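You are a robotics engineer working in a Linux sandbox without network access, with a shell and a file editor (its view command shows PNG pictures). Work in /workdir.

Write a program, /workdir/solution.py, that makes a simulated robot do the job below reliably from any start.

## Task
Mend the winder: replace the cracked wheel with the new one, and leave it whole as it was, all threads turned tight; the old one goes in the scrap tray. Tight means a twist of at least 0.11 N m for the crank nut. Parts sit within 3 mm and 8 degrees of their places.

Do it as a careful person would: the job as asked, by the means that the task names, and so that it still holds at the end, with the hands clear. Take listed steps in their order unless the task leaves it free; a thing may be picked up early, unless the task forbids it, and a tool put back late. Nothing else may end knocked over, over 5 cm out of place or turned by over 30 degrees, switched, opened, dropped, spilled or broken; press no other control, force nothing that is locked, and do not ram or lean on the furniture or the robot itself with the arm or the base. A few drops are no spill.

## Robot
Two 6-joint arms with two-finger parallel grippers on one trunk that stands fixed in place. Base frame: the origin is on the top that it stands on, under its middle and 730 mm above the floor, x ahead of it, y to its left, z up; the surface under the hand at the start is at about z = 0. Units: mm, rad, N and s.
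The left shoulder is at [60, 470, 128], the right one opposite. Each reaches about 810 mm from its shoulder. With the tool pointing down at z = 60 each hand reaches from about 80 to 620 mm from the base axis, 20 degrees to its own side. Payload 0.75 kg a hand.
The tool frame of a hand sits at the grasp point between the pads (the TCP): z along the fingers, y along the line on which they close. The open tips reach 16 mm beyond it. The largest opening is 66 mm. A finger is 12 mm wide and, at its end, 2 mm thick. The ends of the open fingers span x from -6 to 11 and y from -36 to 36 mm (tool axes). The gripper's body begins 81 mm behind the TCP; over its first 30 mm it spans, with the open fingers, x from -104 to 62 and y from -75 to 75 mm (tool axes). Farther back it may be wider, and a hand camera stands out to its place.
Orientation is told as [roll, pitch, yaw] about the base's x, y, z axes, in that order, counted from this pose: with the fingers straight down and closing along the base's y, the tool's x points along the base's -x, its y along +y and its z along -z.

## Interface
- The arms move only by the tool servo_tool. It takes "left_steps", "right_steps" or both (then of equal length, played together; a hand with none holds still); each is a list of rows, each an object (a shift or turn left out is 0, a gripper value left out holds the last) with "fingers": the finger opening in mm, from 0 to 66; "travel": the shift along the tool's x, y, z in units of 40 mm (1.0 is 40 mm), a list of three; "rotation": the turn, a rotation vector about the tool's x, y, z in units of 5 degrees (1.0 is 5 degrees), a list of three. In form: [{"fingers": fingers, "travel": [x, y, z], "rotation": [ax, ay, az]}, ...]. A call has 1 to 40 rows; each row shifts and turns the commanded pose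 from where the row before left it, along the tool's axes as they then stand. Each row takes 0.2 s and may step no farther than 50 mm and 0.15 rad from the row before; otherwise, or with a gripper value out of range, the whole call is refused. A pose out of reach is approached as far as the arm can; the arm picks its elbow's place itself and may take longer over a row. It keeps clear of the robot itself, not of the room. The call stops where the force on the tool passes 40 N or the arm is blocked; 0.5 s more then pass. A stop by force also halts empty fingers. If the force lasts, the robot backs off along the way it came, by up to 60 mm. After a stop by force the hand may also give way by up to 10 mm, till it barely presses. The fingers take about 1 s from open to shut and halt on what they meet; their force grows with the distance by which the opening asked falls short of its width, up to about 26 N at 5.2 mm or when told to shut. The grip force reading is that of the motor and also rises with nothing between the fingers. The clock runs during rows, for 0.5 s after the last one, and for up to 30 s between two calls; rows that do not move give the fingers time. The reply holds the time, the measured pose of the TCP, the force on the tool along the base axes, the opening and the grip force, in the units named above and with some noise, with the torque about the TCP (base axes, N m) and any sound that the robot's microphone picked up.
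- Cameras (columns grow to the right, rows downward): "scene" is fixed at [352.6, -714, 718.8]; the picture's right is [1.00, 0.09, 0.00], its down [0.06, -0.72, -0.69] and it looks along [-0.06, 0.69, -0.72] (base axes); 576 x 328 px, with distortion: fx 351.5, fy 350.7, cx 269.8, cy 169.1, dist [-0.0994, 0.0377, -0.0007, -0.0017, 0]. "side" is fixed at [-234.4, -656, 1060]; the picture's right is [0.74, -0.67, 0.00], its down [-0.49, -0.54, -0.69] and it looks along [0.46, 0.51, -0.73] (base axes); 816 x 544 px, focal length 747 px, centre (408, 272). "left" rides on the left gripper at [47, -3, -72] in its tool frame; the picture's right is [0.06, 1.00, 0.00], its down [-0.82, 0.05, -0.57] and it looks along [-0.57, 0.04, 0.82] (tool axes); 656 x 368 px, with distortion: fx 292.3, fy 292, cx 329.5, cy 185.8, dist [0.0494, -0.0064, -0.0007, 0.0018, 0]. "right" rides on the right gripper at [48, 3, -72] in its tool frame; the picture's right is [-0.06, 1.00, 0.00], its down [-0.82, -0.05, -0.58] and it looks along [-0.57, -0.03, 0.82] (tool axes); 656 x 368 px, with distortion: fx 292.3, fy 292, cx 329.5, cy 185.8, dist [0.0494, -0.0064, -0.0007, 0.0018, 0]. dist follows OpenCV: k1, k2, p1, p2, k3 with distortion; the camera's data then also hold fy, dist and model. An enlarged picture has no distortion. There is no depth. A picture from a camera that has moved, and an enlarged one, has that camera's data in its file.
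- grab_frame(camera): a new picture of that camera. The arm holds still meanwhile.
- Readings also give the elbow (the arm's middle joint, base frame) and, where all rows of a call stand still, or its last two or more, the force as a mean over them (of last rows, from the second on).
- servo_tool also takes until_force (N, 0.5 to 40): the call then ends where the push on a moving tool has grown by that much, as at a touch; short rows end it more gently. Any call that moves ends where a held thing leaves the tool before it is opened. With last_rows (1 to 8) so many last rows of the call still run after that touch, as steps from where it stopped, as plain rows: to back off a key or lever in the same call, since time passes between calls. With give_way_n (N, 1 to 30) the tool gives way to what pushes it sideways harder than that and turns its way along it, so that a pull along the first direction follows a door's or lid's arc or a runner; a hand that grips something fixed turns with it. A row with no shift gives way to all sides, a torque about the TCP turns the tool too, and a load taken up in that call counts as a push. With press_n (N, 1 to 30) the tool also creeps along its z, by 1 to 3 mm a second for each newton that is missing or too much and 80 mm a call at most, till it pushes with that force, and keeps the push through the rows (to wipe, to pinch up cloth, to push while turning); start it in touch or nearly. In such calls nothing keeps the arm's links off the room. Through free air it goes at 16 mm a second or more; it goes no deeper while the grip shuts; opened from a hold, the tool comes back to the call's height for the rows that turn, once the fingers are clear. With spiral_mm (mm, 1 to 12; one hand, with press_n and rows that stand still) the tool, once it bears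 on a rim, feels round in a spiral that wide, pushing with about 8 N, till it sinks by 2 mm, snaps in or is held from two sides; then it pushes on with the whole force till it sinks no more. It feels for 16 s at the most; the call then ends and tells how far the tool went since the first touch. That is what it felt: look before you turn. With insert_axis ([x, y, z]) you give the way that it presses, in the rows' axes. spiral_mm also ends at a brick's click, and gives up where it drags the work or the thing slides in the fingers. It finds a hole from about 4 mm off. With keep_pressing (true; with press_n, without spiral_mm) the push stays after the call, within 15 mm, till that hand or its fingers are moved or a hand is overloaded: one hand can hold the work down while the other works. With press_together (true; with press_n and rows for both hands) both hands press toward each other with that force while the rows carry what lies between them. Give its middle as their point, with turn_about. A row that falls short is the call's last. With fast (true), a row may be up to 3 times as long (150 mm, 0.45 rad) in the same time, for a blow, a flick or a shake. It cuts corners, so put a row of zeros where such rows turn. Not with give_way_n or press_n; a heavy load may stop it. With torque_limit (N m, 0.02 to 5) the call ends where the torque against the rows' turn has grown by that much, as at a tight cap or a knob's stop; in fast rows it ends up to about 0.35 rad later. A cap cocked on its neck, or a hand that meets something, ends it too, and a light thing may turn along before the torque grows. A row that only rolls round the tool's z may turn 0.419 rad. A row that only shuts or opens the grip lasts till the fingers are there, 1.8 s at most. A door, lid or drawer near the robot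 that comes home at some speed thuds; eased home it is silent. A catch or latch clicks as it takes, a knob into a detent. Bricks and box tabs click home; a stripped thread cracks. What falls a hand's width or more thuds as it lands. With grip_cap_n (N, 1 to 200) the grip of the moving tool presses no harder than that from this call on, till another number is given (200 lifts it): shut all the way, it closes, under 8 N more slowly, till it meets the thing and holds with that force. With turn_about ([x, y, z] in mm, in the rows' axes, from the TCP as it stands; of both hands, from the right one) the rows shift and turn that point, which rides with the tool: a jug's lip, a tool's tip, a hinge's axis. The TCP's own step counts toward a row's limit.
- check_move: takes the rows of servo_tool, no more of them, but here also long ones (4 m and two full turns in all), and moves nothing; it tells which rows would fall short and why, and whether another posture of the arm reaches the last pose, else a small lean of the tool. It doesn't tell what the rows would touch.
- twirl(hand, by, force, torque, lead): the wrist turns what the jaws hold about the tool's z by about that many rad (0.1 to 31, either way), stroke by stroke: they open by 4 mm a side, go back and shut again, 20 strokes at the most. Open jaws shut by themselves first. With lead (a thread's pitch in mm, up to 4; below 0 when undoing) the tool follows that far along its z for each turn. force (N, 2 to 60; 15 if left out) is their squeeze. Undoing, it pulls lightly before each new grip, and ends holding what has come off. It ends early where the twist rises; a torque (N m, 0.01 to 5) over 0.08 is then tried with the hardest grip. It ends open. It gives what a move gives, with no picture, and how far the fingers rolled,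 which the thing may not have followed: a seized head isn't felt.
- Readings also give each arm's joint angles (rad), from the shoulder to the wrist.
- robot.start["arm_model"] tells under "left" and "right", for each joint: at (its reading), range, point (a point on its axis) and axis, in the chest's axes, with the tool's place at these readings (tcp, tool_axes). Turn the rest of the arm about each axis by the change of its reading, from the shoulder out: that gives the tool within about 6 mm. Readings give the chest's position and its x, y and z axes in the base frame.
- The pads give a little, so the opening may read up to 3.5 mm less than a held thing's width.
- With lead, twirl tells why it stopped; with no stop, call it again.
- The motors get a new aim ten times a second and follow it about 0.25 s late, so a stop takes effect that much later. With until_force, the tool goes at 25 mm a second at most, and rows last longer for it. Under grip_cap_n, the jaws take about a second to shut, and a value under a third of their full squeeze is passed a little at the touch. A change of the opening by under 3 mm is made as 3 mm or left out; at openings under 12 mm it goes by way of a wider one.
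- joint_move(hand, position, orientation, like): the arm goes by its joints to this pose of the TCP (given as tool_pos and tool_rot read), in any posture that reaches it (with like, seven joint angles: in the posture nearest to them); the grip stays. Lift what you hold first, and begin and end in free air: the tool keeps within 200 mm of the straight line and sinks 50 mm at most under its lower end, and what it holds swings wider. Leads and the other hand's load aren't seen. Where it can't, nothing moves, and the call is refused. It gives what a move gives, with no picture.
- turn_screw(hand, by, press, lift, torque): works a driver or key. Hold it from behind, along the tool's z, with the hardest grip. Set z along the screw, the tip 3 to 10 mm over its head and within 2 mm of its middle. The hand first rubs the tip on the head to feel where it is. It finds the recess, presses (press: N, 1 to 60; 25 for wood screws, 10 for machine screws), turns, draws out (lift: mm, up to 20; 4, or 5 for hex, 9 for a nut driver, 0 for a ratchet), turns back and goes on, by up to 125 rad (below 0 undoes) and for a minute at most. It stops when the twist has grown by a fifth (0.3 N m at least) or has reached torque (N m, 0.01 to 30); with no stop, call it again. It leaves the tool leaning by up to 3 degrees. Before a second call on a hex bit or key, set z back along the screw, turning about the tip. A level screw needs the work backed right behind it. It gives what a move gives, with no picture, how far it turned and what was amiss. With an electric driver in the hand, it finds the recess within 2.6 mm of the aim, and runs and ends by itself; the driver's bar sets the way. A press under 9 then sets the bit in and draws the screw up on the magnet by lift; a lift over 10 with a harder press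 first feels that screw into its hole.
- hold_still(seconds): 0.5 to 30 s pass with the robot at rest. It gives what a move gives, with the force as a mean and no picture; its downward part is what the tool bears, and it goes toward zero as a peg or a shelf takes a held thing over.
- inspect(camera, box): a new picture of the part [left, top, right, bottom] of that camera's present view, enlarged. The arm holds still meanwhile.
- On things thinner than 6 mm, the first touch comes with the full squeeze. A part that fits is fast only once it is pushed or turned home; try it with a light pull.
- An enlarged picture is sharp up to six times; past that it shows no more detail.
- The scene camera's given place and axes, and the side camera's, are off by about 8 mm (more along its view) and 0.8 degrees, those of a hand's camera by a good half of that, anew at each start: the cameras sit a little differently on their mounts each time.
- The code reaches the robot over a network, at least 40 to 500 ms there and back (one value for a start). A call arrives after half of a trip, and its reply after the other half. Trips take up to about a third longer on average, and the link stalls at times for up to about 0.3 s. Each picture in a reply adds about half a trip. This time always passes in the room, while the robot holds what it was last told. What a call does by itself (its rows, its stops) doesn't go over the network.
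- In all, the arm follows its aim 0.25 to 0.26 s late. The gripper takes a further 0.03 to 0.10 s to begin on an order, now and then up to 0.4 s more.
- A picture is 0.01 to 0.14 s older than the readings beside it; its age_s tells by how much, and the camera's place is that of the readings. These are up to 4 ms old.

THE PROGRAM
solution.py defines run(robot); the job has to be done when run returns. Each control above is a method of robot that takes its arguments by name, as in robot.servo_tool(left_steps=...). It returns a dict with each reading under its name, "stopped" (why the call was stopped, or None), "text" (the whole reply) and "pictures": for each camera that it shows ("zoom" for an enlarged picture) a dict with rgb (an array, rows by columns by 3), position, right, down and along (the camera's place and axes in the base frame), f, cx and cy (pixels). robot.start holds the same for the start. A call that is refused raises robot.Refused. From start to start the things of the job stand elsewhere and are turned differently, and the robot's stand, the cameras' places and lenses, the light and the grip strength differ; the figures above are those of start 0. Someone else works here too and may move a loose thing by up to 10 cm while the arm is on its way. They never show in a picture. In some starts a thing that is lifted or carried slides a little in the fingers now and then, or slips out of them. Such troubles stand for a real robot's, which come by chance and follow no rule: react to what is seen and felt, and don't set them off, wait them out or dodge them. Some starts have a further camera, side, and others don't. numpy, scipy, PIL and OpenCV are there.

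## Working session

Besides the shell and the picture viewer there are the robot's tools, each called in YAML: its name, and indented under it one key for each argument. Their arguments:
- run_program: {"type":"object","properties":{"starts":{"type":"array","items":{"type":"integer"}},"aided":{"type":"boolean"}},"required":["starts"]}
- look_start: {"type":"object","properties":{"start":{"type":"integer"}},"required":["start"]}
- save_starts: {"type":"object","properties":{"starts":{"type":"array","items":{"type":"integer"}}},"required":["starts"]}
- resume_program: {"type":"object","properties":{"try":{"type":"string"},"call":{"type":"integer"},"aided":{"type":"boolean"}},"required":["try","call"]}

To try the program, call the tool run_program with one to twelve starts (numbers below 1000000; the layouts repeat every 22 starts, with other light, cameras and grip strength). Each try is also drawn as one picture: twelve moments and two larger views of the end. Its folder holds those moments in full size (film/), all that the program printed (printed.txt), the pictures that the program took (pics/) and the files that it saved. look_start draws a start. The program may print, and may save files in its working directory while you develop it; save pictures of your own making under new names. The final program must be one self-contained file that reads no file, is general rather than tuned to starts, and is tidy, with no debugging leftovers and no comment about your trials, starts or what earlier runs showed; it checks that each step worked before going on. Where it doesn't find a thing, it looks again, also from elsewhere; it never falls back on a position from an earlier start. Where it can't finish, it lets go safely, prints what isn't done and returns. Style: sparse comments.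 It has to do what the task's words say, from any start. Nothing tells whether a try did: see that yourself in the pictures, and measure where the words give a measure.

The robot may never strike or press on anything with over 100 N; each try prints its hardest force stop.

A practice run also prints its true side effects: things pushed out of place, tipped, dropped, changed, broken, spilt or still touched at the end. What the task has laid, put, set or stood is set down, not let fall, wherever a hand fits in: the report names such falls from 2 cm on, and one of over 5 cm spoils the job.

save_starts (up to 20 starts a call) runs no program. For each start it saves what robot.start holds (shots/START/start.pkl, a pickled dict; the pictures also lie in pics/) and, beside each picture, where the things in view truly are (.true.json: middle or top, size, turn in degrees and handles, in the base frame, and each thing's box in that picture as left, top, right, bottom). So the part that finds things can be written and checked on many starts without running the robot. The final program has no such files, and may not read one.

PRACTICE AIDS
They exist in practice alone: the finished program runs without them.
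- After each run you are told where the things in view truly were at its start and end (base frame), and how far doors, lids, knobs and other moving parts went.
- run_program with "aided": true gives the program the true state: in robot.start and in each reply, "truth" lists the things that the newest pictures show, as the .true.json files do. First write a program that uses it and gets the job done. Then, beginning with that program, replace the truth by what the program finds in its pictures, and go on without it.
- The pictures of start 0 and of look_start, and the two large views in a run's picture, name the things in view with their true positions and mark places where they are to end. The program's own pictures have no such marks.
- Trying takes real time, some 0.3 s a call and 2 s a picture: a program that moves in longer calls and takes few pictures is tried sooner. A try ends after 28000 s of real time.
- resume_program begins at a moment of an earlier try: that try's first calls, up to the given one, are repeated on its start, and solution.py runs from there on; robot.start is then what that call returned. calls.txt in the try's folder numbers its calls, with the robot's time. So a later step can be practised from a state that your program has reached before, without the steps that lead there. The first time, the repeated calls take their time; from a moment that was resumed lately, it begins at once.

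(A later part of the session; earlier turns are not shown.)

```bash
cd /workdir; ls; ls src dev runs; wc -l src/*; cat src/a_geo.py src/b_models.py
```

```text
dev
pics
runs
sheet.py
shots
solution.py
src
start0
summ.py
dev:
T0.pkl
ba.py
ba1.pkl
base0.py
chroma.py
e1.py
e2.py
fing.pkl
m1.py
m2.py
t1.py
t2.py
t3.py
t4.py
t5.py
t6.py
t7.py
t8.py
v0.py
v1.py
wrap.py

runs:
003_start0
004_start0
005_start4
005_start5
005_start6
006_start4

src:
a_geo.py
b_models.py
c_vision.py
d_arm.py
   85 src/a_geo.py
  165 src/b_models.py
  244 src/c_vision.py
  204 src/d_arm.py
  698 total
"""Replace the cracked wheel of the ball winder.

Every part is located by laying a 3-D model on the edges in a hand camera's picture.
Looks at the winder also calibrate the arms. Units: mm and rad; a pose is a 4 x 4 matrix.
"""
from dataclasses import dataclass

import cv2
import numpy as np
from scipy.spatial.transform import Rotation


class Trouble(Exception):
    """A step did not work."""


class Dropped(Trouble):
    """The held part has left the fingers."""


# ---------------------------------------------------------------- geometry

EYE = np.eye(4)
DOWN = np.diag([-1.0, 1.0, -1.0])


def turn(vector):
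    return cv2.Rodrigues(np.asarray(vector, float))[0]


def axis_angle(R):
    return Rotation.from_matrix(R).as_rotvec()


def pose(p=(0, 0, 0), R=EYE[:3, :3]):
    T = np.eye(4)
    T[:3, :3], T[:3, 3] = R, p
    return T


def flat(x=0, y=0, z=0, yaw=0):
    return pose((x, y, z), turn([0, 0, yaw]))


def inv(T):
    return pose(-T[:3, :3].T @ T[:3, 3], T[:3, :3].T)


def apply(T, points):
    return np.asarray(points, float) @ T[:3, :3].T + T[:3, 3]


def twist(d):
    return pose(d[:3], turn(d[3:]))


def between(A, B):
    D = inv(A) @ B
    return np.r_[D[:3, 3], axis_angle(D[:3, :3])]


def raised(T, height):
    return flat(z=height) @ T


def heading(T):
    return np.arctan2(T[1, 0] - T[0, 1], T[0, 0] + T[1, 1])


def tilt(T):
    return np.arccos(np.clip(abs(T[2, 2]), 0, 1))


def wrap(angle, period=2 * np.pi):
    return (angle + period / 2) % period - period / 2


def spread(xy, z, tip, yaw):
    return np.diag(np.square([xy, xy, z, tip, tip, yaw]))


def unit(v):
    return v / (np.linalg.norm(v, axis=-1, keepdims=True) + 1e-12)


# ---------------------------------------------------------------- models of the things

# A tone is log(R/G), log(B/G) and the log of the brightness relative to the table.
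PALETTE = {
    "table": (0, 0, 0), "board": (-0.4, 0, -0.8), "plate": (0.4, -0.3, -0.7),
    "red": (0.9, -0.08, -0.8), "yellow": (0.14, -0.48, -0.2), "wood": (0.18, -0.33, -0.15),
    "brass": (0.25, -0.95, -0.4), "dark": (0, 0, -1.3), "white": (0, 0, 0.1),
    "drum": (0.04, -0.08, -0.2), "blue": (-0.35, 0.35, -0.8),
}
COLOUR = {name: i for i, name in enumerate(PALETTE)}
TONES = np.array(list(PALETTE.values()), np.float32)
FAR, NEAR = -1, 1


def ring(radius, count, x=0, y=0):
    angle = (np.arange(count) + 0.5) * 2 * np.pi / count
    outward = np.c_[np.cos(angle), np.sin(angle)]
    return outward * radius + [x, y], outward


def rectangle(half_width, y0, y1, counts, margin):
    corners = np.array([[-half_width, y0], [half_width, y0], [half_width, y1], [-half_width, y1]], float)
    points, outward = [], []
    for i in range(4):
        a, b = corners[i], corners[(i + 1) % 4]
        t = unit(b - a)
        points.append(np.linspace(a + margin * t, b - margin * t, counts[i % 2]))
        outward.append(np.tile([t[1], -t[0]], (counts[i % 2], 1)))
    return np.vstack(points), np.vstack(outward)


def edge_rows(points, outward, tangent, inside, outside=None, side=0, weight=1.0):
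    rows = np.zeros((len(points), 13))
    rows[:, :3], rows[:, 3:6], rows[:, 6:9] = points, outward, tangent
    rows[:, 9:] = COLOUR[inside], COLOUR.get(outside, -1), side, weight
    return rows


class Model:
    """Solids that tell what hides what, and the edges that are sought in pictures."""

    def __init__(self):
        self.solids, self.lines, self.rods = [], [], []

    def box(self, low, high, colour, at=EYE, is_round=False):
        low, high = np.array(low, float), np.array(high, float)
        self.solids.append((at @ pose((low + high) / 2), (high - low) / 2, is_round, COLOUR[colour]))

    def cylinder(self, radius, z0, z1, colour, at=EYE):
        self.box([-radius, -radius, z0], [radius, radius, z1], colour, at, True)

    def outline(self, shape, z, inside, outside=None, side=0, weight=1.0, at=EYE):
        points, outward = shape
        outward = np.c_[outward, np.zeros(len(points))] @ at[:3, :3].T
        points = apply(at, np.c_[points, np.full(len(points), z)])
        self.lines.append(edge_rows(points, outward, np.cross(at[:3, 2], outward), inside, outside, side, weight))

    def rod(self, r0, r1, z0, z1, colour, count, at=EYE):
        self.rods.append((r0, r1, z0, z1, colour, count, at))

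    def edges(self, eye):
        rows = list(self.lines)
        for r0, r1, z0, z1, colour, count, at in self.rods:
            x, y, z = apply(inv(at), eye)
            cosine = (r0 + (r1 - r0) * (z - z0) / (z1 - z0)) / (np.hypot(x, y) + 1e-9)
            for sign in (1, -1):
                angle = np.arctan2(y, x) + sign * np.arccos(np.clip(cosine, -1, 1))
                out = np.array([np.cos(angle), np.sin(angle), 0])
                a, b = apply(at, [out * r0 + [0, 0, z0], out * r1 + [0, 0, z1]])
                rows.append(edge_rows(np.linspace(a, b, count), at[:3, :3] @ out, unit(b - a), colour,
                                      weight=float(abs(cosine) < 0.7)))
        return np.vstack(rows)


def board_model():
    m = Model()
    m.box([-110, -440, 0], [110, 340, 8], "board")
    return m


def winder_model(wheel=None):
    """The origin is on the table under the axle; the spindle stands toward -y."""
    m = Model()
    m.box([-65, -175, 12], [65, 75, 25], "plate")
    plate = rectangle(65, -175, 75, (26, 50), 4)
    m.outline(plate, 25, "plate", side=FAR)
    m.outline(plate, 13.8, "plate", side=NEAR, weight=0.3)
    for x in (-53.1, 53.1):
        for y in (-163, 63.1):
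            m.outline(ring(3.85, 12, x, y), 27.2, "white", "plate")
    drum = pose((0, -91.6, 0))
    m.cylinder(36, 26, 44.4, "drum", drum)
    m.cylinder(15, 44, 76, "drum", drum)
    m.outline(ring(36, 60), 44.4, "drum", side=FAR, at=drum)
    spindle = pose((0, -101.9, 81.2), turn([0.52, 0, 0]))
    m.cylinder(41.8, -3, 1, "red", spindle)
    m.cylinder(19, 0, 89, "red", spindle)
    m.outline(ring(41.8, 60), -1, "red", at=spindle)
    m.rod(20.7, 17.05, 11, 84, "red", 14, spindle)
    m.cylinder(3.5, 26, STUD_TOP, "drum")
    if wheel:
        wheel_model(wheel, m, flat(z=WHEEL_SEAT))
    return m


def wheel_model(colour, m=None, at=EYE):
    m = m or Model()
    m.cylinder(55, 0.5, 10.5, "dark", at)
    m.cylinder(51.1, 0, 12, colour, at)
    m.cylinder(20, 12, 28, colour, at)
    m.cylinder(10, 28, 38, colour, at)
    m.outline(ring(51.1, 96), 12, colour, "dark", at=at)
    m.outline(ring(55, 64), 10.2, "dark", side=FAR, weight=0.3, at=at)
    if at is EYE:
        m.outline(ring(4.5, 24), 38, "dark", colour)
    return m


def crank_model():
    """The origin is under the middle of the square hole; the handle stands toward +y."""
    m = Model()
    m.box([-16, -17, 0], [16, 60, 10], "wood")
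    bar = rectangle(16, -17, 60, (12, 26), 2)
    m.outline(bar, 9.5, "wood", side=FAR)
    m.outline(bar, 0.5, "wood", side=NEAR)
    handle = pose((0, 49.5, 0))
    m.cylinder(8.6, 10, 52, "plate", handle)
    m.rod(8.6, 8.6, 18, 42, "plate", 10, handle)
    return m


def nut_model():
    m = Model()
    m.cylinder(12.5, 0, 14, "brass")
    m.outline(ring(12.35, 56), 13.4, "brass", side=FAR)
    m.outline(ring(12.35, 56), 0.6, "brass", side=NEAR)
    m.rod(12.7, 12.7, 2, 12, "brass", 5)
    return m


def tray_model():
    m = Model()
    m.box([-79, -79, 0], [79, 79, 29], "blue")
    m.outline(rectangle(80, -80, 80, (24, 24), 14), 29, "blue", side=FAR)
    m.outline(rectangle(78, -78, 78, (24, 24), 14), 1, "blue", side=NEAR, weight=0.3)
    return m


def finger_model(gap):
    m = Model()
    for sign in (1, -1):
        for a, b, outward, count in (((6.5, 0, 16), (-0.2, 0, 16), (0, -1, 0), 10),
                                     ((8.47, 2.28, 14.2), (13.85, 15.29, -14), (1, 0, 0), 20),
                                     ((-2.32, 0.15, 14.2), (-12.38, 2.89, -14), (0, -1, 0), 20)):
            a, b = (np.add([a, b], [0, gap / 2, 0])) * [1, sign, 1]
            m.lines.append(edge_rows(np.linspace(a, b, count), np.multiply(outward, [1, sign, 1]),
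                                     unit(b - a), "dark", "table"))
    return m


FINGER_OUTLINE = np.array([(8.1, 0, 16), (8.1, 1.5, 16), (14.8, 17.6, -19), (15.5, 110, -19),
                           (-40, 110, -60), (-29, 7, -60), (-1.7, 0, 16)])
BOARD_TOP, WHEEL_SEAT, CRANK_SEAT, NUT_SEAT, STUD_TOP = 8, 30, 58.5, 69, 80
```

```bash
cd /workdir; cat src/c_vision.py
```

```text
# ---------------------------------------------------------------- vision

def tone(rgb):
    level = np.log(rgb + 8)
    return np.stack([level[..., 0] - level[..., 1], level[..., 2] - level[..., 1], level.mean(-1)], -1)


class View:
    def __init__(self, picture):
        self.rgb = cv2.GaussianBlur(picture["rgb"].astype(np.float32), (0, 0), 0.7)
        self.size = np.array(self.rgb.shape[1::-1])
        axes = np.array([picture["right"], picture["down"], picture["along"]]).T
        self.told = pose(picture["position"], Rotation.from_matrix(axes).as_matrix())
        self.focal = np.array([picture["f"], picture.get("fy", picture["f"])])
        self.centre = np.array([picture["cx"], picture["cy"]]) - 0.5
        self.dist = np.array(picture.get("dist", np.zeros(5)), float)
        self.clear = np.ones(self.rgb.shape[:2], np.float32)
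        self.tones = tone(cv2.GaussianBlur(self.rgb, (0, 0), 0.8))
        self.tones[..., 2] -= np.percentile(self.tones[..., 2], 92)

    def project(self, points):
        n = points[..., :2] / np.maximum(points[..., 2:], 1e-3)
        if self.dist.any():
            k1, k2, p1, p2 = self.dist[:4]
            x, y = n[..., 0], n[..., 1]
            r = np.minimum(x * x + y * y, 3)
            gain = 1 + k1 * r + k2 * r * r
            n = np.stack([x * gain + 2 * p1 * x * y + p2 * (r + 2 * x * x),
                          y * gain + p1 * (r + 2 * y * y) + 2 * p2 * x * y], -1)
        return n * self.focal + self.centre

    def rays(self, pixels):
        rays = np.c_[(pixels - self.centre) / self.focal, np.ones(len(pixels))]
        for _ in range(5 if self.dist.any() else 0):
            rays[:, :2] += (pixels - self.project(rays)) / self.focal
        return rays

    def hide_fingers(self, mount, gap):
        cover = np.zeros(self.clear.shape, np.uint8)
        for sign in (1, -1):
            corners = apply(inv(mount), (FINGER_OUTLINE + [0, gap / 2, 0]) * [1, sign, 1])
            points = np.vstack([np.linspace(a, b, 8) for a, b in zip(corners, np.roll(corners, -1, 0))])
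            cv2.fillPoly(cover, [np.clip(self.project(points), -9999, 9999).round().astype(np.int32)], 1)
        self.clear = 1 - cv2.dilate(cover, np.ones((11, 11))).astype(np.float32)

    def from_above(self, at, half_size, step):
        """The tones on the x-y plane of `at` (camera frame), and where that plane is seen."""
        line = np.arange(-round(half_size / step), round(half_size / step) + 1) * step
        points = apply(at, np.stack([*np.meshgrid(line, line), np.zeros((len(line),) * 2)], -1))
        pixels = np.clip(self.project(points), -99, 9999)
        return sample(self.tones, pixels), sample(self.clear, pixels) * (points[..., 2] > 10), line


def sample(image, pixels):
    pixels = pixels.astype(np.float32)
    return cv2.remap(image, pixels[..., 0], pixels[..., 1], cv2.INTER_LINEAR)


def likeness(tones, colour):
    """How well the hue matches, from 0 to 1."""
    hue = np.array(PALETTE[colour][:2], np.float32)
    size = np.linalg.norm(hue)
    if size < 0.1:
        return np.exp(-np.square(tones[..., :2] / 0.16).sum(-1) / 2)
    along = tones[..., :2] @ hue / size
    across = tones[..., 0] * hue[1] / size - tones[..., 1] * hue[0] / size
    return np.clip(along / size * 3 - 1, 0, 1) * np.exp(-np.square(across / (0.06 + 0.16 * size)) / 2)


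def cast(scene, rays):
    """Depth and colour of what each ray meets; a scene is a list of (model, pose in the camera)."""
    depth, colour = np.full(len(rays), np.inf), np.full(len(rays), COLOUR["table"])
    for model, T in scene:
        for at, half, is_round, paint in model.solids:
            M = inv(T @ at)
            eye, d = M[:3, 3], rays @ M[:3, :3].T
            d[np.abs(d) < 1e-9] = 1e-9
            a, b = (-half - eye) / d, (half - eye) / d
            enter, leave = np.minimum(a, b).max(1), np.maximum(a, b).min(1)
            if is_round:
                A, B = np.square(d[:, :2]).sum(1), d[:, :2] @ eye[:2]
                root = np.sqrt(np.maximum(B * B - A * (eye[:2] @ eye[:2] - half[0] ** 2), 0))
                enter, leave = np.maximum(enter, (-B - root) / A), np.minimum(leave, (root - B) / A)
            hit = (enter < leave) & (enter > 0) & (enter < depth)
            depth[hit], colour[hit] = enter[hit], paint
    return depth, colour


def visible_edges(view, model, T, others):
    rows = model.edges(inv(T)[:3, 3])
    points, outward = apply(T, rows[:, :3]), rows[:, 3:6] @ T[:3, :3].T
    pixels = view.project(points)
    tangent = unit(view.project(points + 0.1 * rows[:, 6:9] @ T[:3, :3].T) - pixels)
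    normal = tangent[:, ::-1] * [1, -1]
    normal *= np.sign(((view.project(points + 0.1 * outward) - pixels) * normal).sum(1))[:, None]
    keep = (points[:, 2] > 20) & (pixels > 5).all(1) & (pixels < view.size - 6).all(1)
    keep &= (rows[:, 11] * (outward * points).sum(1) <= 0) & (rows[:, 12] > 0)
    pixels = np.clip(pixels, 0, view.size)
    keep &= sample(view.clear, pixels[None])[0] > 0.5
    scene = [(model, T), *others]
    inner_depth, _ = cast(scene, view.rays(pixels - 3 * normal))
    outer_depth, behind = cast(scene, view.rays(pixels + 3 * normal))
    keep &= np.minimum(inner_depth, outer_depth) > points[:, 2] * (1 - 12 / view.focal[0]) - 3
    step = TONES[np.where(rows[:, 10] < 0, behind, rows[:, 10]).astype(int)] - TONES[rows[:, 9].astype(int)]
    contrast = step * [1, 1, 0.12]
    strength = (contrast * step).sum(1)
    keep &= strength > 0.015
    return rows[keep], pixels[keep], normal[keep], contrast[keep] / strength[keep, None]


def seek_edges(view, pixels, normal, contrast, reach):
    """How far along each normal the expected step in tone lies, and whether there is one."""
    offsets = np.arange(-reach - 3, reach + 3.01, 0.5)
    line = pixels[:, None] + offsets[None, :, None] * normal[:, None]
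    sideways = (normal[:, ::-1] * [1, -1])[:, None]
    profile = sum(sample(view.rgb, line + k * sideways) for k in (-1.2, 0, 1.2)) / 3
    level = (tone(profile) * contrast[:, None]).sum(-1)
    rise = (level[:, 9:-3] + level[:, 10:-2] - level[:, 2:-10] - level[:, 3:-9]) / 2
    offsets = offsets[6:-6]
    peak = np.zeros(rise.shape, bool)
    peak[:, 1:-1] = (rise[:, 1:-1] >= rise[:, :-2]) & (rise[:, 1:-1] >= rise[:, 2:])
    score = peak * np.minimum(rise, 1) * (1 - 0.5 * (offsets / reach) ** 2)
    i, j = np.arange(len(pixels)), score.argmax(1)
    ramp = profile[i[:, None], j[:, None] + np.arange(13)]
    first = ramp[:, :2].mean(1, keepdims=True)
    change = ramp[:, -2:].mean(1, keepdims=True) - first
    part = np.clip(((ramp - first) * change).sum(-1) / (np.square(change).sum(-1) + 1e-6), 0, 1)
    return offsets[j] + np.clip((0.5 - part).sum(1) / 2, -1.5, 1.5), (score[i, j] > 0) & (rise[i, j] > 0.25)


@dataclass
class Fit:
    pose: np.ndarray
    cov: np.ndarray
    count: int = 0
    share: float = 0.0


def fit_edges(view, model, expected, cov, others=(), start=None, reach=12):
    """The model's pose in the camera that best suits both its edges and what was expected."""
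    T = expected if start is None else start
    prior = np.linalg.inv(cov)
    nudges = [(twist(axis * h), h) for axis, h in zip(np.eye(6), [1e-2] * 3 + [1e-4] * 3)]
    for span in [r for r in (40, 28, 20, 12, 8, 5) if r <= reach] + [3.5, 3]:
        rows, pixels, normal, contrast = visible_edges(view, model, T, others)
        if len(rows) < 12:
            return Fit(expected, cov)
        offset, found = seek_edges(view, pixels, normal, contrast, span)
        goal = pixels + offset[:, None] * normal

        def misses(at):
            return ((goal - view.project(apply(at, rows[:, :3]))) * normal).sum(1)

        for i in range(4):
            miss = misses(T)
            slope = np.stack([(miss - misses(T @ nudge)) / h for nudge, h in nudges], 1)
            scale = max(span / (2 + i), 0.8)
            weight = found * rows[:, 12] / (1 + (miss / scale) ** 2) ** 2 / (1.5 * scale) ** 2
            information = slope.T @ (slope * weight[:, None]) + prior
            T = T @ twist(np.linalg.solve(information, slope.T @ (weight * miss) - prior @ between(expected, T)))
    good = found & (np.abs(miss) < 1.3 + view.focal[0] / 1500)
    return Fit(T, np.linalg.inv(information), int(good.sum()), float(np.average(good, weights=rows[:, 12])))


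def rough_turn(view, scene, span=0.16):
    """The turn of the camera that best lays the scene's colours on the picture."""
    grid = np.mgrid[-80:view.size[0] + 80:11.0, -80:view.size[1] + 80:11.0].reshape(2, -1).T
    rays = view.rays(grid)
    depth, colour = cast(scene, rays)
    rays, colour = rays[depth < np.inf], colour[depth < np.inf]
    maps = np.stack([likeness(view.tones, name) - 0.4 for name in PALETTE], -1) * view.clear[..., None]
    maps[..., COLOUR["board"]] *= 0.4

    def score(vector):
        pixels = view.project(rays @ turn(vector).T).round().astype(int)
        seen = (pixels >= 0).all(1) & (pixels < view.size).all(1)
        return maps[pixels[seen, 1], pixels[seen, 0], colour[seen]].sum()

    best = np.zeros(3)
    for step, count in ((span / 4, 4), (span / 12, 2), (span / 36, 2)):
        steps = np.arange(-count, count + 1) * step
        best = max((best + [x, y, z] for x in steps for y in steps for z in steps[count - 2:count + 3]), key=score)
    return pose(R=turn(best))


def match_patterns(views, patterns, centre, half_size, yaws, step=2.5, count=3):
    """The best places (x, y, yaw) for flat patterns of tone, seen in (view, camera pose) pairs."""
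    scores = 0
    for view, camera in views:
        for height, size, feature, shape in patterns:
            tones, seen, line = view.from_above(inv(camera) @ flat(*centre, height), half_size + size, step)
            image = (feature(tones) * seen).astype(np.float32)
            n = round(size / step)
            x, y = np.meshgrid(*[np.arange(-n, n + 1) * step] * 2)
            layers = []
            for yaw in yaws:
                kernel = shape(x * np.cos(yaw) + y * np.sin(yaw), y * np.cos(yaw) - x * np.sin(yaw)).astype(np.float32)
                kernel /= np.where(kernel < 0, max(-kernel[kernel < 0].sum(), 1), kernel[kernel > 0].sum())
                layers.append(cv2.filter2D(image, -1, kernel))
            middle, m = len(line) // 2, int(half_size / step)
            scores = scores + np.array(layers)[:, middle - m:middle + m + 1, middle - m:middle + m + 1]
    line = np.arange(-m, m + 1) * step
    places = []
    for _ in range(count):
        k, i, j = np.unravel_index(scores.argmax(), scores.shape)
        places.append((scores[k, i, j], centre[0] + line[j], centre[1] + line[i], yaws[k]))
        scores[:, max(i - 8, 0):i + 9, max(j - 8, 0):j + 9] = -9
    return places


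def disc(inner, outer, gap=3):
    return lambda x, y: 1.0 * (np.hypot(x, y) < inner) - (abs(np.hypot(x, y) - (inner + gap + outer) / 2)
                                                         < (outer - inner - gap) / 2)


def slab(half_width, y0, y1, border):
    def shape(x, y):
        beyond = np.maximum(abs(x) - half_width, np.maximum(y0 - y, y - y1))
        return 1.0 * (beyond < 0) - ((beyond > 3) & (beyond < border))
    return shape


def hue_of(*colours):
    return lambda tones: np.max([likeness(tones, colour) for colour in colours], 0)


def boss_yaw(view, wheel):
    """How far the square boss is turned in the wheel's frame (camera pose), and how clear that is."""
    step = 0.15
    tones, seen, line = view.from_above(wheel @ flat(z=37.7), 14, step)
    image = cv2.GaussianBlur(tones[..., 2], (0, 0), 1.2)
    gx, gy = cv2.Scharr(image, -1, 1, 0) * seen, cv2.Scharr(image, -1, 0, 1) * seen
    yaws = np.radians(np.arange(0, 360))
    out = np.c_[np.cos(yaws), np.sin(yaws)]
    sides = []
    for half in np.arange(8, 10.1, 0.25):
        points = half * out[:, None] + np.linspace(-7, 7, 29)[None, :, None] * (out[:, ::-1] * [-1, 1])[:, None]
        pixels = (points - line[0]) / step
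        sides.append(np.abs(np.median(sample(gx, pixels) * out[:, :1] + sample(gy, pixels) * out[:, 1:], 1)))
    score = np.sqrt(np.max(sides, 0)).reshape(4, 90).sum(0)
    score = score + np.roll(score, 1) + np.roll(score, -1)
    return wrap(yaws[score.argmax()], np.pi / 2), score.max() / (np.median(score) + 1e-9)
```

```bash
cd /workdir; cat src/d_arm.py; cat dev/wrap.py; cat dev/t8.py; cat solution.py | head -80
```

```text
# ---------------------------------------------------------------- arms

JOINTS = [0, 1, 3, 4, 5, 6]
TOOL_LENGTH = 200
EASY_REACH = 560
# Calibration of an arm: joint offsets, sag of the joints, shift of the base, pose of the camera's mount.
CALIBRATION_SPREAD = np.r_[[0.015] * 3, [0.04] * 3, [0.008] * 6, [3.0] * 3, [0.3] * 3, [0.007] * 3]


def tool_pose(position, yaw, lean=(0, 0)):
    """The tool pointing down; `lean` is how far its back end tips toward x and y."""
    return pose(position, turn([-lean[1], lean[0], 0]) @ turn([0, 0, yaw]) @ DOWN)


class Arm:
    def __init__(self, robot, name):
        self.robot, self.name = robot, name
        start = robot.start
        model = start["arm_model"][name]
        chest = pose(start["chest position"], np.array(start["chest axes"]).T)
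        self.home = np.array(model["at"])[JOINTS]
        self.limits = np.array(model["range"])[JOINTS]
        self.pivots = apply(chest, np.array(model["point"])[JOINTS])
        self.axes = unit(np.array(model["axis"])[JOINTS] @ chest[:3, :3].T)
        self.home_tool = chest @ pose(model["tcp"], Rotation.from_matrix(np.array(model["tool_axes"]).T).as_matrix())
        self.shoulder = self.pivots[1]
        self.side = np.sign(self.shoulder[1])
        self.calibration = np.zeros(len(CALIBRATION_SPREAD))
        # A joint trails its command by an offset, plus or minus its play.
        self.lag = np.array([[0, -0.016, -0.013, 0, 0, 0], [0.005, 0.0125, 0.0055, 0.0045, 0.005, 0.006]]).T
        self.lag_cov = np.tile(np.diag([0.004, 0.0015]) ** 2, (6, 1, 1))
        self.mount = None
        self.holding = False
        self.read(start)
        self.lose_command()

    def chain(self, q):
        """The tool's pose as the robot would read it, and its Jacobian."""
        T, axes, pivots = EYE, [], []
        for axis, pivot, angle in zip(self.axes, self.pivots, q - self.home):
            axes.append(T[:3, :3] @ axis)
            pivots.append(apply(T, pivot))
            R = turn(axis * angle)
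            T = T @ pose(pivot - R @ pivot, R)
        T = T @ self.home_tool
        return T, np.vstack([np.cross(axes, T[:3, 3] - np.array(pivots)).T, np.array(axes).T])

    def tool(self, q=None, calibration=None):
        """The tool's true pose."""
        q = self.q if q is None else q
        c = self.calibration if calibration is None else calibration
        return pose(c[12:15]) @ self.chain(q + c[:6] + c[6:12] * self.chain(q)[1][2] / 300)[0]

    def camera_mount(self, calibration=None):
        return twist((self.calibration if calibration is None else calibration)[15:]) @ self.mount

    def camera(self, calibration=None):
        return self.tool(calibration=calibration) @ self.camera_mount(calibration)

    def solve(self, goal, q, forward):
        scale = np.r_[1, 1, 1, 200, 200, 200]
        for _ in range(40):
            T = forward(q)
            error = np.r_[goal[:3, 3] - T[:3, 3], axis_angle(goal[:3, :3] @ T[:3, :3].T)] * scale
            if np.abs(error).max() < 0.02:
                break
            slope = self.chain(q)[1] * scale[:, None]
            step = np.linalg.solve(slope.T @ slope + 4 * np.eye(6), slope.T @ error)
            q = np.clip(q + step * min(1, 0.3 / np.abs(step).max()), *self.limits.T)
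        return q, np.abs(error).max()

    def read(self, reply):
        self.reply = reply
        told = pose(reply[self.name + "_tool_pos"],
                    Rotation.from_euler("xyz", reply[self.name + "_tool_rot"]).as_matrix() @ DOWN)
        self.told = told
        self.q = self.solve(told, np.array(reply[self.name + "_joint angles"])[JOINTS], lambda q: self.chain(q)[0])[0]
        self.gap = reply[self.name + "_finger_gap"]

    def lose_command(self):
        """After a call that moved by itself, the commanded pose can only be guessed."""
        self.command = self.chain(self.q + self.lag[:, 0])[0]
        self.lag_cov[:, 0, 0] += self.lag[:, 1] ** 2
        self.in_step = False

    def regain_command(self):
        if self.in_step:
            return
        self.command = self.chain(self.q + self.lag[:, 0])[0]
        angles = Rotation.from_matrix(self.command[:3, :3] @ DOWN).as_euler("xyz")
        self.read(self.robot.joint_move(hand=self.name, position=self.command[:3, 3].tolist(),
                                        orientation=angles.tolist(), like=self.reply[self.name + "_joint angles"]))
        self.lag[:, 0] = [0, -0.016, -0.013, 0, 0, 0]
        self.lag_cov[:, 0, 0] = 0.004 ** 2
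        self.in_step = True

    def servo(self, rows, **options):
        reply = self.robot.servo_tool(**{self.name + "_steps": rows}, **options)
        self.read(reply)
        cut_short = bool(reply["stopped"]) or "out of reach" in reply["text"]
        if cut_short or options:
            self.lose_command()
        if self.holding and self.gap < self.holding - 8:
            self.holding = False
            raise Dropped("a part slipped out of the fingers")
        return not cut_short

    def follow(self, path, learn=True):
        """Take the joints along the path, leading each one by its lag."""
        rows, mark, way = [], self.q.copy(), np.zeros(6)
        for q in path:
            moved = np.abs(q - mark) > 0.0012
            way[moved], mark[moved] = np.sign(q - mark)[moved], q[moved]
            target = self.chain(q + self.lag[:, 0] + way * self.lag[:, 1])[0]
            step = between(self.command, target)
            rows.append({"travel": (step[:3] / 40).tolist(), "rotation": (np.degrees(step[3:]) / 5).tolist()})
            self.command = target
        rows.append({})
        before = self.q
        for i in range(0, len(rows), 40):
            if not self.servo(rows[i:i + 40]):
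                return False
        self.lag_cov[:, 0, 0] += 0.0007 ** 2 + (0.004 * np.linalg.norm((self.q - before)[:3])) ** 2
        for j in np.nonzero(learn * (way * (self.q - before) > 0.002))[0]:
            h = np.array([1, way[j]])
            gain = self.lag_cov[j] @ h / (h @ self.lag_cov[j] @ h + 0.003 ** 2)
            self.lag[j] += gain * np.clip(path[-1][j] - self.q[j], -0.015, 0.015)
            self.lag_cov[j] -= np.outer(gain, h @ self.lag_cov[j])
        return True

    def unpack(self, T):
        """Position, yaw and lean, with the yaw in the range that this wrist covers."""
        back = -T[:3, 2]
        lean = unit(back[:2]) * np.arccos(np.clip(back[2], -1, 1))
        yaw = heading(pose(R=turn([lean[1], -lean[0], 0]) @ T[:3, :3] @ DOWN))
        middle = np.arctan2(*(T[1::-1, 3] - self.shoulder[1::-1]))
        return np.r_[T[:3, 3], middle + wrap(yaw - middle), lean]

    def path(self, goals, pace):
        q, here, path = self.q, self.unpack(self.tool()), []
        for goal in goals:
            there = self.unpack(goal)
            change = there - here
            count = int(max(np.linalg.norm(change[:3]) / pace, np.linalg.norm(change[3:]) / 0.11)) + 1
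            for point in np.linspace(here, there, count + 1)[1:]:
                q, error = self.solve(tool_pose(point[:3], point[3], point[4:]), q, self.tool)
                if error > 3:
                    raise Trouble(f"the {self.name} hand cannot reach {point[:3].round()}")
                path.append(q)
            here = there
        return path

    def glide(self, *goals, pace=20, learn=True):
        return self.follow(self.path(goals, pace), learn)

    def settle(self, goal, across=0.8, upright=1.5, point=(0, 0, 16), tries=7, pace=8):
        """Move until a point of the tool is within these distances of where the goal puts it."""
        for _ in range(tries):
            error = apply(goal, point) - apply(self.tool(), point)
            if (np.hypot(*error[:2]) < across and abs(error[2]) < upright
                    and np.linalg.norm(between(self.tool(), goal)[3:]) < 0.03):
                return True
            self.glide(goal, pace=pace)
        return False

    def eased(self, T):
        """The pose, leaned toward the shoulder as far as is needed to reach it with a bent elbow."""
        point = self.unpack(T)
        toward = unit(self.shoulder[:2] - point[:2])
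        while self.stretch(T) > EASY_REACH + 15 and np.linalg.norm(point[4:]) < 0.9:
            point[4:] += 0.02 * toward
            T = tool_pose(point[:3], point[3], point[4:])
        return T

    def stretch(self, T):
        return np.linalg.norm(apply(T, [0, 0, -TOOL_LENGTH]) - self.shoulder)

    def fingers(self, opening):
        self.holding = False
        self.servo([{"fingers": float(opening)}, {}])

    def picture(self, box=None):
        if box is None:
            reply = self.robot.grab_frame(camera=self.name)
        else:
            reply = self.robot.inspect(camera=self.name, box=[int(v) for v in box])
        if self.name + "_tool_pos" in reply:
            self.read(reply)
        view = View(reply["pictures"][self.name if box is None else "zoom"])
        if self.mount is not None:
            view.hide_fingers(self.camera_mount(), self.gap)
        return view

    def find_mount(self, view):
        """Measure where the camera sits on the hand by the outline of the fingers."""
        expected = inv(view.told) @ self.told
        fits = [fit_edges(view, finger_model(self.gap), expected, spread(6, 6, 0.003, 0.003),
                          start=expected @ flat(x, y), reach=20) for x in (-5, 0, 5) for y in (-4, 0, 4)]
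        best = max(fits, key=lambda fit: fit.count)
        if best.share > 0.45:
            self.mount = inv(best.pose)
        return self.mount is not None




# ---------------------------------------------------------------- development wrapper
import pickle, os, time, traceback
np.set_printoptions(precision=2, suppress=True, linewidth=200)
class Rec:
    def __init__(s, robot): s.r=robot; s.start=robot.start; s.Refused=robot.Refused; s.log=[]; s.n=0; s.clock=0
    def __getattr__(s, name):
        def call(**k):
            r=getattr(s.r,name)(**k); s.n+=1; s.clock=r.get('clock',s.clock)
            keep=dict(r)
            if 'pictures' in r: keep['pictures']={c:dict(p,rgb=cv2.imencode('.png',p['rgb'])[1]) for c,p in r['pictures'].items()}
            s.log.append((name,k,keep))
            extra=[l for l in r['text'].split('\n') if not l.startswith(('left_','right_','chest','clock','left joints','right joints','truth')) and 'times; it has' not in l and l.strip()]
            if extra or r.get('stopped'): print(f'   [{s.n}] {name} >',r.get('stopped'),' | '.join(extra)[:400])
            return r
        return call
REC=None
def say(*a): print(f'[{REC.n} {REC.clock:.0f}s]',*a)
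def p6(T): return f'{T[:3,3].round(1)} yaw {np.degrees(heading(T)):.1f} tip {np.degrees(T[:2,2]).round(1)}'
_fit=fit_edges; FITS=[]
def fit_edges(view,model,expected,cov,others=(),start=None,reach=12):
    f=_fit(view,model,expected,cov,others,start,reach)
    FITS.append((REC.n,view,model,f,others,expected)); del FITS[:-12]
    return f
def overlay(view,model,T,others,sc=1.5):
    im=cv2.resize(view.rgb[...,::-1].astype(np.uint8),None,fx=sc,fy=sc,interpolation=cv2.INTER_CUBIC)
    rows,px,n,c=visible_edges(view,model,T,others)
    if len(rows):
        off,ok=seek_edges(view,px,n,c,3)
        P=lambda x:tuple((((x+.5)*sc-.5)*16).round().astype(int).tolist())
        for u,m,o,k in zip(px,n,off,ok):
            t=m[::-1]*[1.5,-1.5]
            cv2.line(im,P(u-t),P(u+t),(0,255,0) if k and abs(o)<1.5 else (255,0,255) if k else (255,100,0),1,cv2.LINE_AA,4)
    return im
def report(tag,f):
    for n,view,model,g,others,exp in FITS[::-1]:
        if g is f:
            d=between(exp,f.pose)
            say(f'see {tag}: n {f.count} share {f.share:.2f} d {d[:3]} {np.degrees(d[3:])} sd {np.sqrt(np.diag(f.cov))[:3]} {np.degrees(np.sqrt(np.diag(f.cov))[3:])}')
            os.makedirs('ov',exist_ok=True); cv2.imwrite(f'ov/{n:03d}_{tag}.jpg',overlay(view,model,f.pose,others)); return
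_run=run
def run(robot):
    global REC
    REC=Rec(robot)
    try: _run(REC)
    except Exception: traceback.print_exc(); print(traceback.format_exc())
    finally:
        st=dict(REC.start)
        pickle.dump((st,REC.log),open('rec.pkl','wb'))
exec(''.join(open('../src/'+f).read() for f in ('a_geo.py','b_models.py','c_vision.py','d_arm.py')))
import pickle,json,glob,time
WP=[(26,190,hue_of('plate','yellow','red','drum') if 0 else hue_of('plate','yellow','red'),slab(65,-175,75,35)),(42,80,hue_of('yellow','wood'),disc(50,75))]
for s in range(40):
    st=pickle.load(open(f'../shots/{s}/start.pkl','rb'))
    T={t['name']:t for t in json.load(open(f'../shots/{s}/pics/000_side.true.json'))['things'] if 'centre' in t}
    class Rb: start=st
    V=[];t=time.time();ok=[]
    for c,p in st['pictures'].items():
        if c=='side': continue
        v=View(p);cam=v.told
        if c in('left','right'):
            a=Arm(Rb,c);ok.append(a.find_mount(v));v.hide_fingers(a.mount,a.gap);cam=a.camera()
        V.append((v,cam))
    pl=match_patterns(V,WP,(340,50),250,np.radians(np.arange(-180,180,10)),step=5)
    tr=T.get('cracked wheel',{'centre':[0,0,0]})['centre']
    print(s,ok,np.round([pl[0][0],pl[0][1]-tr[0],pl[0][2]-tr[1],np.degrees(pl[0][3])],2),round(pl[2][0],2),round(time.time()-t,1))
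import numpy as np, cv2, pickle
from scipy.spatial.transform import Rotation as Rot
DOWN=np.diag([-1.,1,-1])
def rotvec(v): return cv2.Rodrigues(np.asarray(v,float))[0]
def logrot(R): return Rot.from_matrix(R).as_rotvec()
def pose(R=np.eye(3),p=(0,0,0)):
    T=np.eye(4);T[:3,:3]=R;T[:3,3]=p;return T
def inv(T): return pose(T[:3,:3].T,-T[:3,:3].T@T[:3,3])
def rpy(a): return Rot.from_euler('xyz',a).as_matrix()@DOWN
J=[0,1,3,4,5,6]
class Arm:
    def __init__(s,robot,name):
        s.robot=robot;s.name=name
        st=robot.start;m=st['arm_model'][name]
        C=pose(np.array(st['chest axes']).T,st['chest position'])
        s.q0=np.array(m['at'])[J];s.pt=np.array(m['point'])[J]@C[:3,:3].T+C[:3,3]
        s.ax=np.array(m['axis'])[J]@C[:3,:3].T;s.ax/=np.linalg.norm(s.ax,axis=1)[:,None]
        s.T0=C@pose(Rot.from_matrix(np.array(m['tool_axes']).T).as_matrix(),m['tcp'])
        s.lim=np.array(m['range'])[J]
        s.log=[]
        s.read(st);s.cmd=s.T.copy()
    def fk(s,q,jac=False):
        T=np.eye(4);A=[];P=[]
        for a,p,d in zip(s.ax,s.pt,q-s.q0):
            A.append(T[:3,:3]@a);P.append(T[:3,:3]@p+T[:3,3])
            R=rotvec(a*d);T=T@pose(R,p-R@p)
        T=T@s.T0
        if jac: return T,np.vstack([np.cross(A,T[:3,3]-np.array(P)).T,np.array(A).T])
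        return T
    def ik(s,T,q):
        q=q.copy();w=np.array([1,1,1,200,200,200.])
        for i in range(40):
            F,Jm=s.fk(q,True)
            e=np.r_[T[:3,3]-F[:3,3],logrot(T[:3,:3]@F[:3,:3].T)]*w
            if np.abs(e).max()<1e-3:break
            Jm=Jm*w[:,None]
            d=np.linalg.solve(Jm.T@Jm+1*np.eye(6),Jm.T@e)
            q+=d*min(1,0.3/np.abs(d).max())
        return q
    def read(s,r):
        n=s.name;s.r=r
        s.T=pose(rpy(r[n+'_tool_rot']),r[n+'_tool_pos'])
        s.qr=np.array(r[n+'_joint angles'])[J]
        s.q=s.ik(s.T,s.qr)
    def rows(s,Ts,fingers=None):
        rows=[]
        for T in Ts:
            D=inv(s.cmd)@T
            row={'travel':(D[:3,3]/40).tolist(),'rotation':(np.degrees(logrot(D[:3,:3]))/5).tolist()}
            if fingers is not None: row['fingers']=fingers
            rows.append(row);s.cmd=T.copy()
        return rows
    def play(s,Ts,fingers=None,tag='',**k):
        r=s.robot.servo_tool(**{s.name+'_steps':s.rows(Ts,fingers)},**k)
        s.read(r);s.note(tag)
        for l in r['text'].split('\n'):
            if not l.startswith(('left_','right_','chest','clock','left joints','right joints')): print('    >',l)
        return r
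    def note(s,tag):
        s.log.append(dict(tag=tag,cmd=s.cmd.copy(),qc=s.ik(s.cmd,s.q),T=s.T,q=s.q,qr=s.qr,t=s.r['clock'],f=s.r[s.name+'_force'],m=s.r[s.name+'_torque'],gap=s.r[s.name+'_finger_gap']))
    def line(s,T,step=25,fingers=None,**k):
        a=s.cmd;rv=logrot(a[:3,:3].T@T[:3,:3]);d=T[:3,3]-a[:3,3]
        n=int(max(np.linalg.norm(d)/step,np.linalg.norm(rv)/0.12))+1
        return s.play([pose(a[:3,:3]@rotvec(rv*t),a[:3,3]+d*t) for t in np.arange(1,n+1)/n],fingers,**k)
    def jm(s,p,o):
        r=s.robot.joint_move(hand=s.name,position=list(map(float,p)),orientation=list(map(float,o)))
        s.read(r);s.cmd=pose(rpy(o),p);s.note('jm');return r
def run(robot):
    L=Arm(robot,'left');R=Arm(robot,'right')
    T={t['name']:t for t in robot.start['truth'] if 'centre' in t}
    A=np.array(T['cracked wheel']['centre'])*[1,1,0];N=np.array(T['new wheel']['centre'])*[1,1,0]
    R.line(pose(DOWN,[300,-330,260]))
    shots=[]
    def shot(tag,box=None):
        r=robot.grab_frame(camera='left') if box is None else robot.inspect(camera='left',box=box)
        p=list(r['pictures'].values())[0]
        shots.append(dict(tag=tag,pic=p,T=L.T.copy(),q=L.q.copy(),cmd=L.cmd.copy(),gap=L.r['left_finger_gap']))
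    def at(p,o,**k): L.line(pose(rpy(o),p),**k)
    at(A+[0,0,230],[0,0,0]);shot('high')
    for y in (1.5,0.75,0,-0.75,-1.5,-2.3,-3.1):
```

View /workdir/start0/pics/000_side.png

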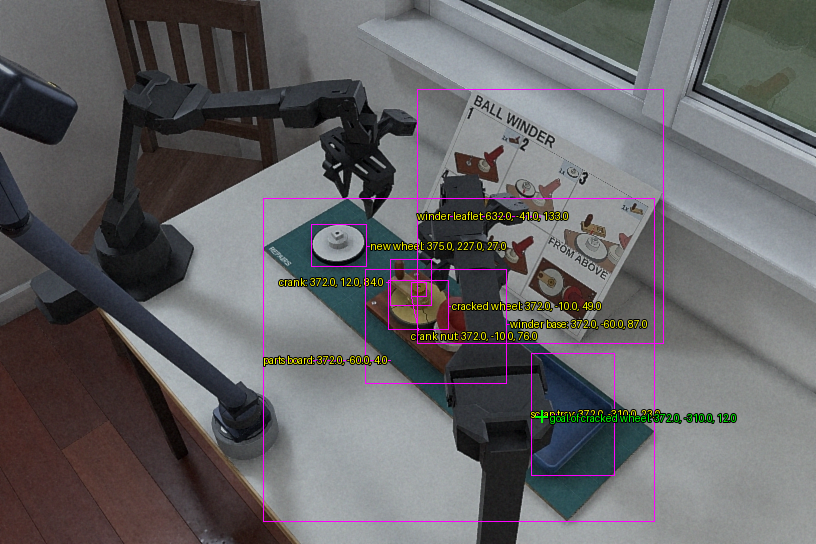

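```bash
cd /workdir; cat shots/4/pics/000_side.true.json | head -120; ls runs/006_start4 runs/006_start4/pics; cat runs/006_start4/printed.txt | tail -30
```

```text
{"time_s": 0.0, "things": [{"name": "new wheel", "centre": [317.0, 324.0, 27.0], "size": [110.0, 110.0, 38.0], "yaw": 179.0, "tilt": 0, "foot_top_z": [8.0, 46.0], "box": [235, 314, 298, 376]}, {"name": "crank", "centre": [372.0, 162.0, 84.0], "size": [77.0, 32.0, 52.0], "yaw": 90.0, "tilt": 3, "foot_top_z": [56.0, 112.0], "box": [306, 248, 353, 285]}, {"name": "crank nut", "centre": [372.0, 140.0, 76.0], "size": [26.0, 26.0, 14.0], "yaw": -90.0, "tilt": 0, "foot_top_z": [69.0, 83.0], "box": [332, 250, 347, 266]}, {"name": "cracked wheel", "centre": [372.0, 140.0, 49.0], "size": [110.0, 110.0, 38.0], "yaw": -90.0, "tilt": 0, "foot_top_z": [30.0, 68.0], "box": [311, 237, 372, 295]}, {"name": "scrap tray", "top": [372.0, -160.0, 12.0], "size": [154.0, 154.0], "yaw": -90.0}, {"name": "winder base", "centre": [372.0, 90.0, 87.0], "size": [250.0, 130.0, 158.0], "yaw": -90.0, "tilt": 0, "foot_top_z": [8.0, 166.0], "box": [290, 183, 442, 319]}, {"name": "scrap tray", "centre": [372.0, -160.0, 23.0], "size": [160.0, 160.0, 30.0], "yaw": -90.0, "tilt": 0, "foot_top_z": [8.0, 38.0], "box": [427, 160, 538, 246]}, {"name": "parts board", "centre": [372.0, 90.0, 4.0], "size": [780.0, 220.0, 8.0], "yaw": -90.0, "tilt": 0, "foot_top_z": [0.0, 8.0], "box": [150, 153, 572, 409]}, {"name": "winder leaflet", "centre": [604.0, 120.0, 133.0], "size": [420.0, 193.0, 265.0], "yaw": -88.0, "tilt": 0, "foot_top_z": [0.0, 265.0], "box": [138, 14, 410, 242]}]}runs/006_start4:
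calls.txt
film
film.png
pics
printed.txt
shots.pkl
solution.py

runs/006_start4/pics:
000_left.json
000_left.png
000_right.json
000_right.png
000_scene.json
000_scene.png
000_side.json
000_side.png
004_left.json
004_left.png
006_left.json
006_left.png
009_left.json
009_left.png
011_left.json
011_left.png
013_left.json
013_left.png
016_left.json
016_left.png
018_left.json
018_left.png
021_left.json
021_left.png
023_left.json
023_left.png
024_zoom.json
024_zoom.png
029_left.json
029_left.png
031_zoom.json
031_zoom.png
036_left.json
036_left.png
037_zoom.json
037_zoom.png
042_left.json
042_left.png
043_zoom.json
043_zoom.png
045_left.json
045_left.png
049_left.json
049_left.png
050_zoom.json
050_zoom.png
053_zoom.json
053_zoom.png
055_zoom.json
055_zoom.png
059_left.json
059_left.png
060_zoom.json
060_zoom.png
062_left.json
062_left.png
063_zoom.json
063_zoom.png
066_left.json
066_left.png
067_zoom.json
067_zoom.png
069_left.json
069_left.png
070_zoom.json
070_zoom.png
072_left.json
072_left.png
074_zoom.json
074_zoom.png
    > left hand out of reach, approached as far as the arm can: row 6 (row 6: the arm would meet the robot's body; short by 9.0 mm and 0.07 rad)
```

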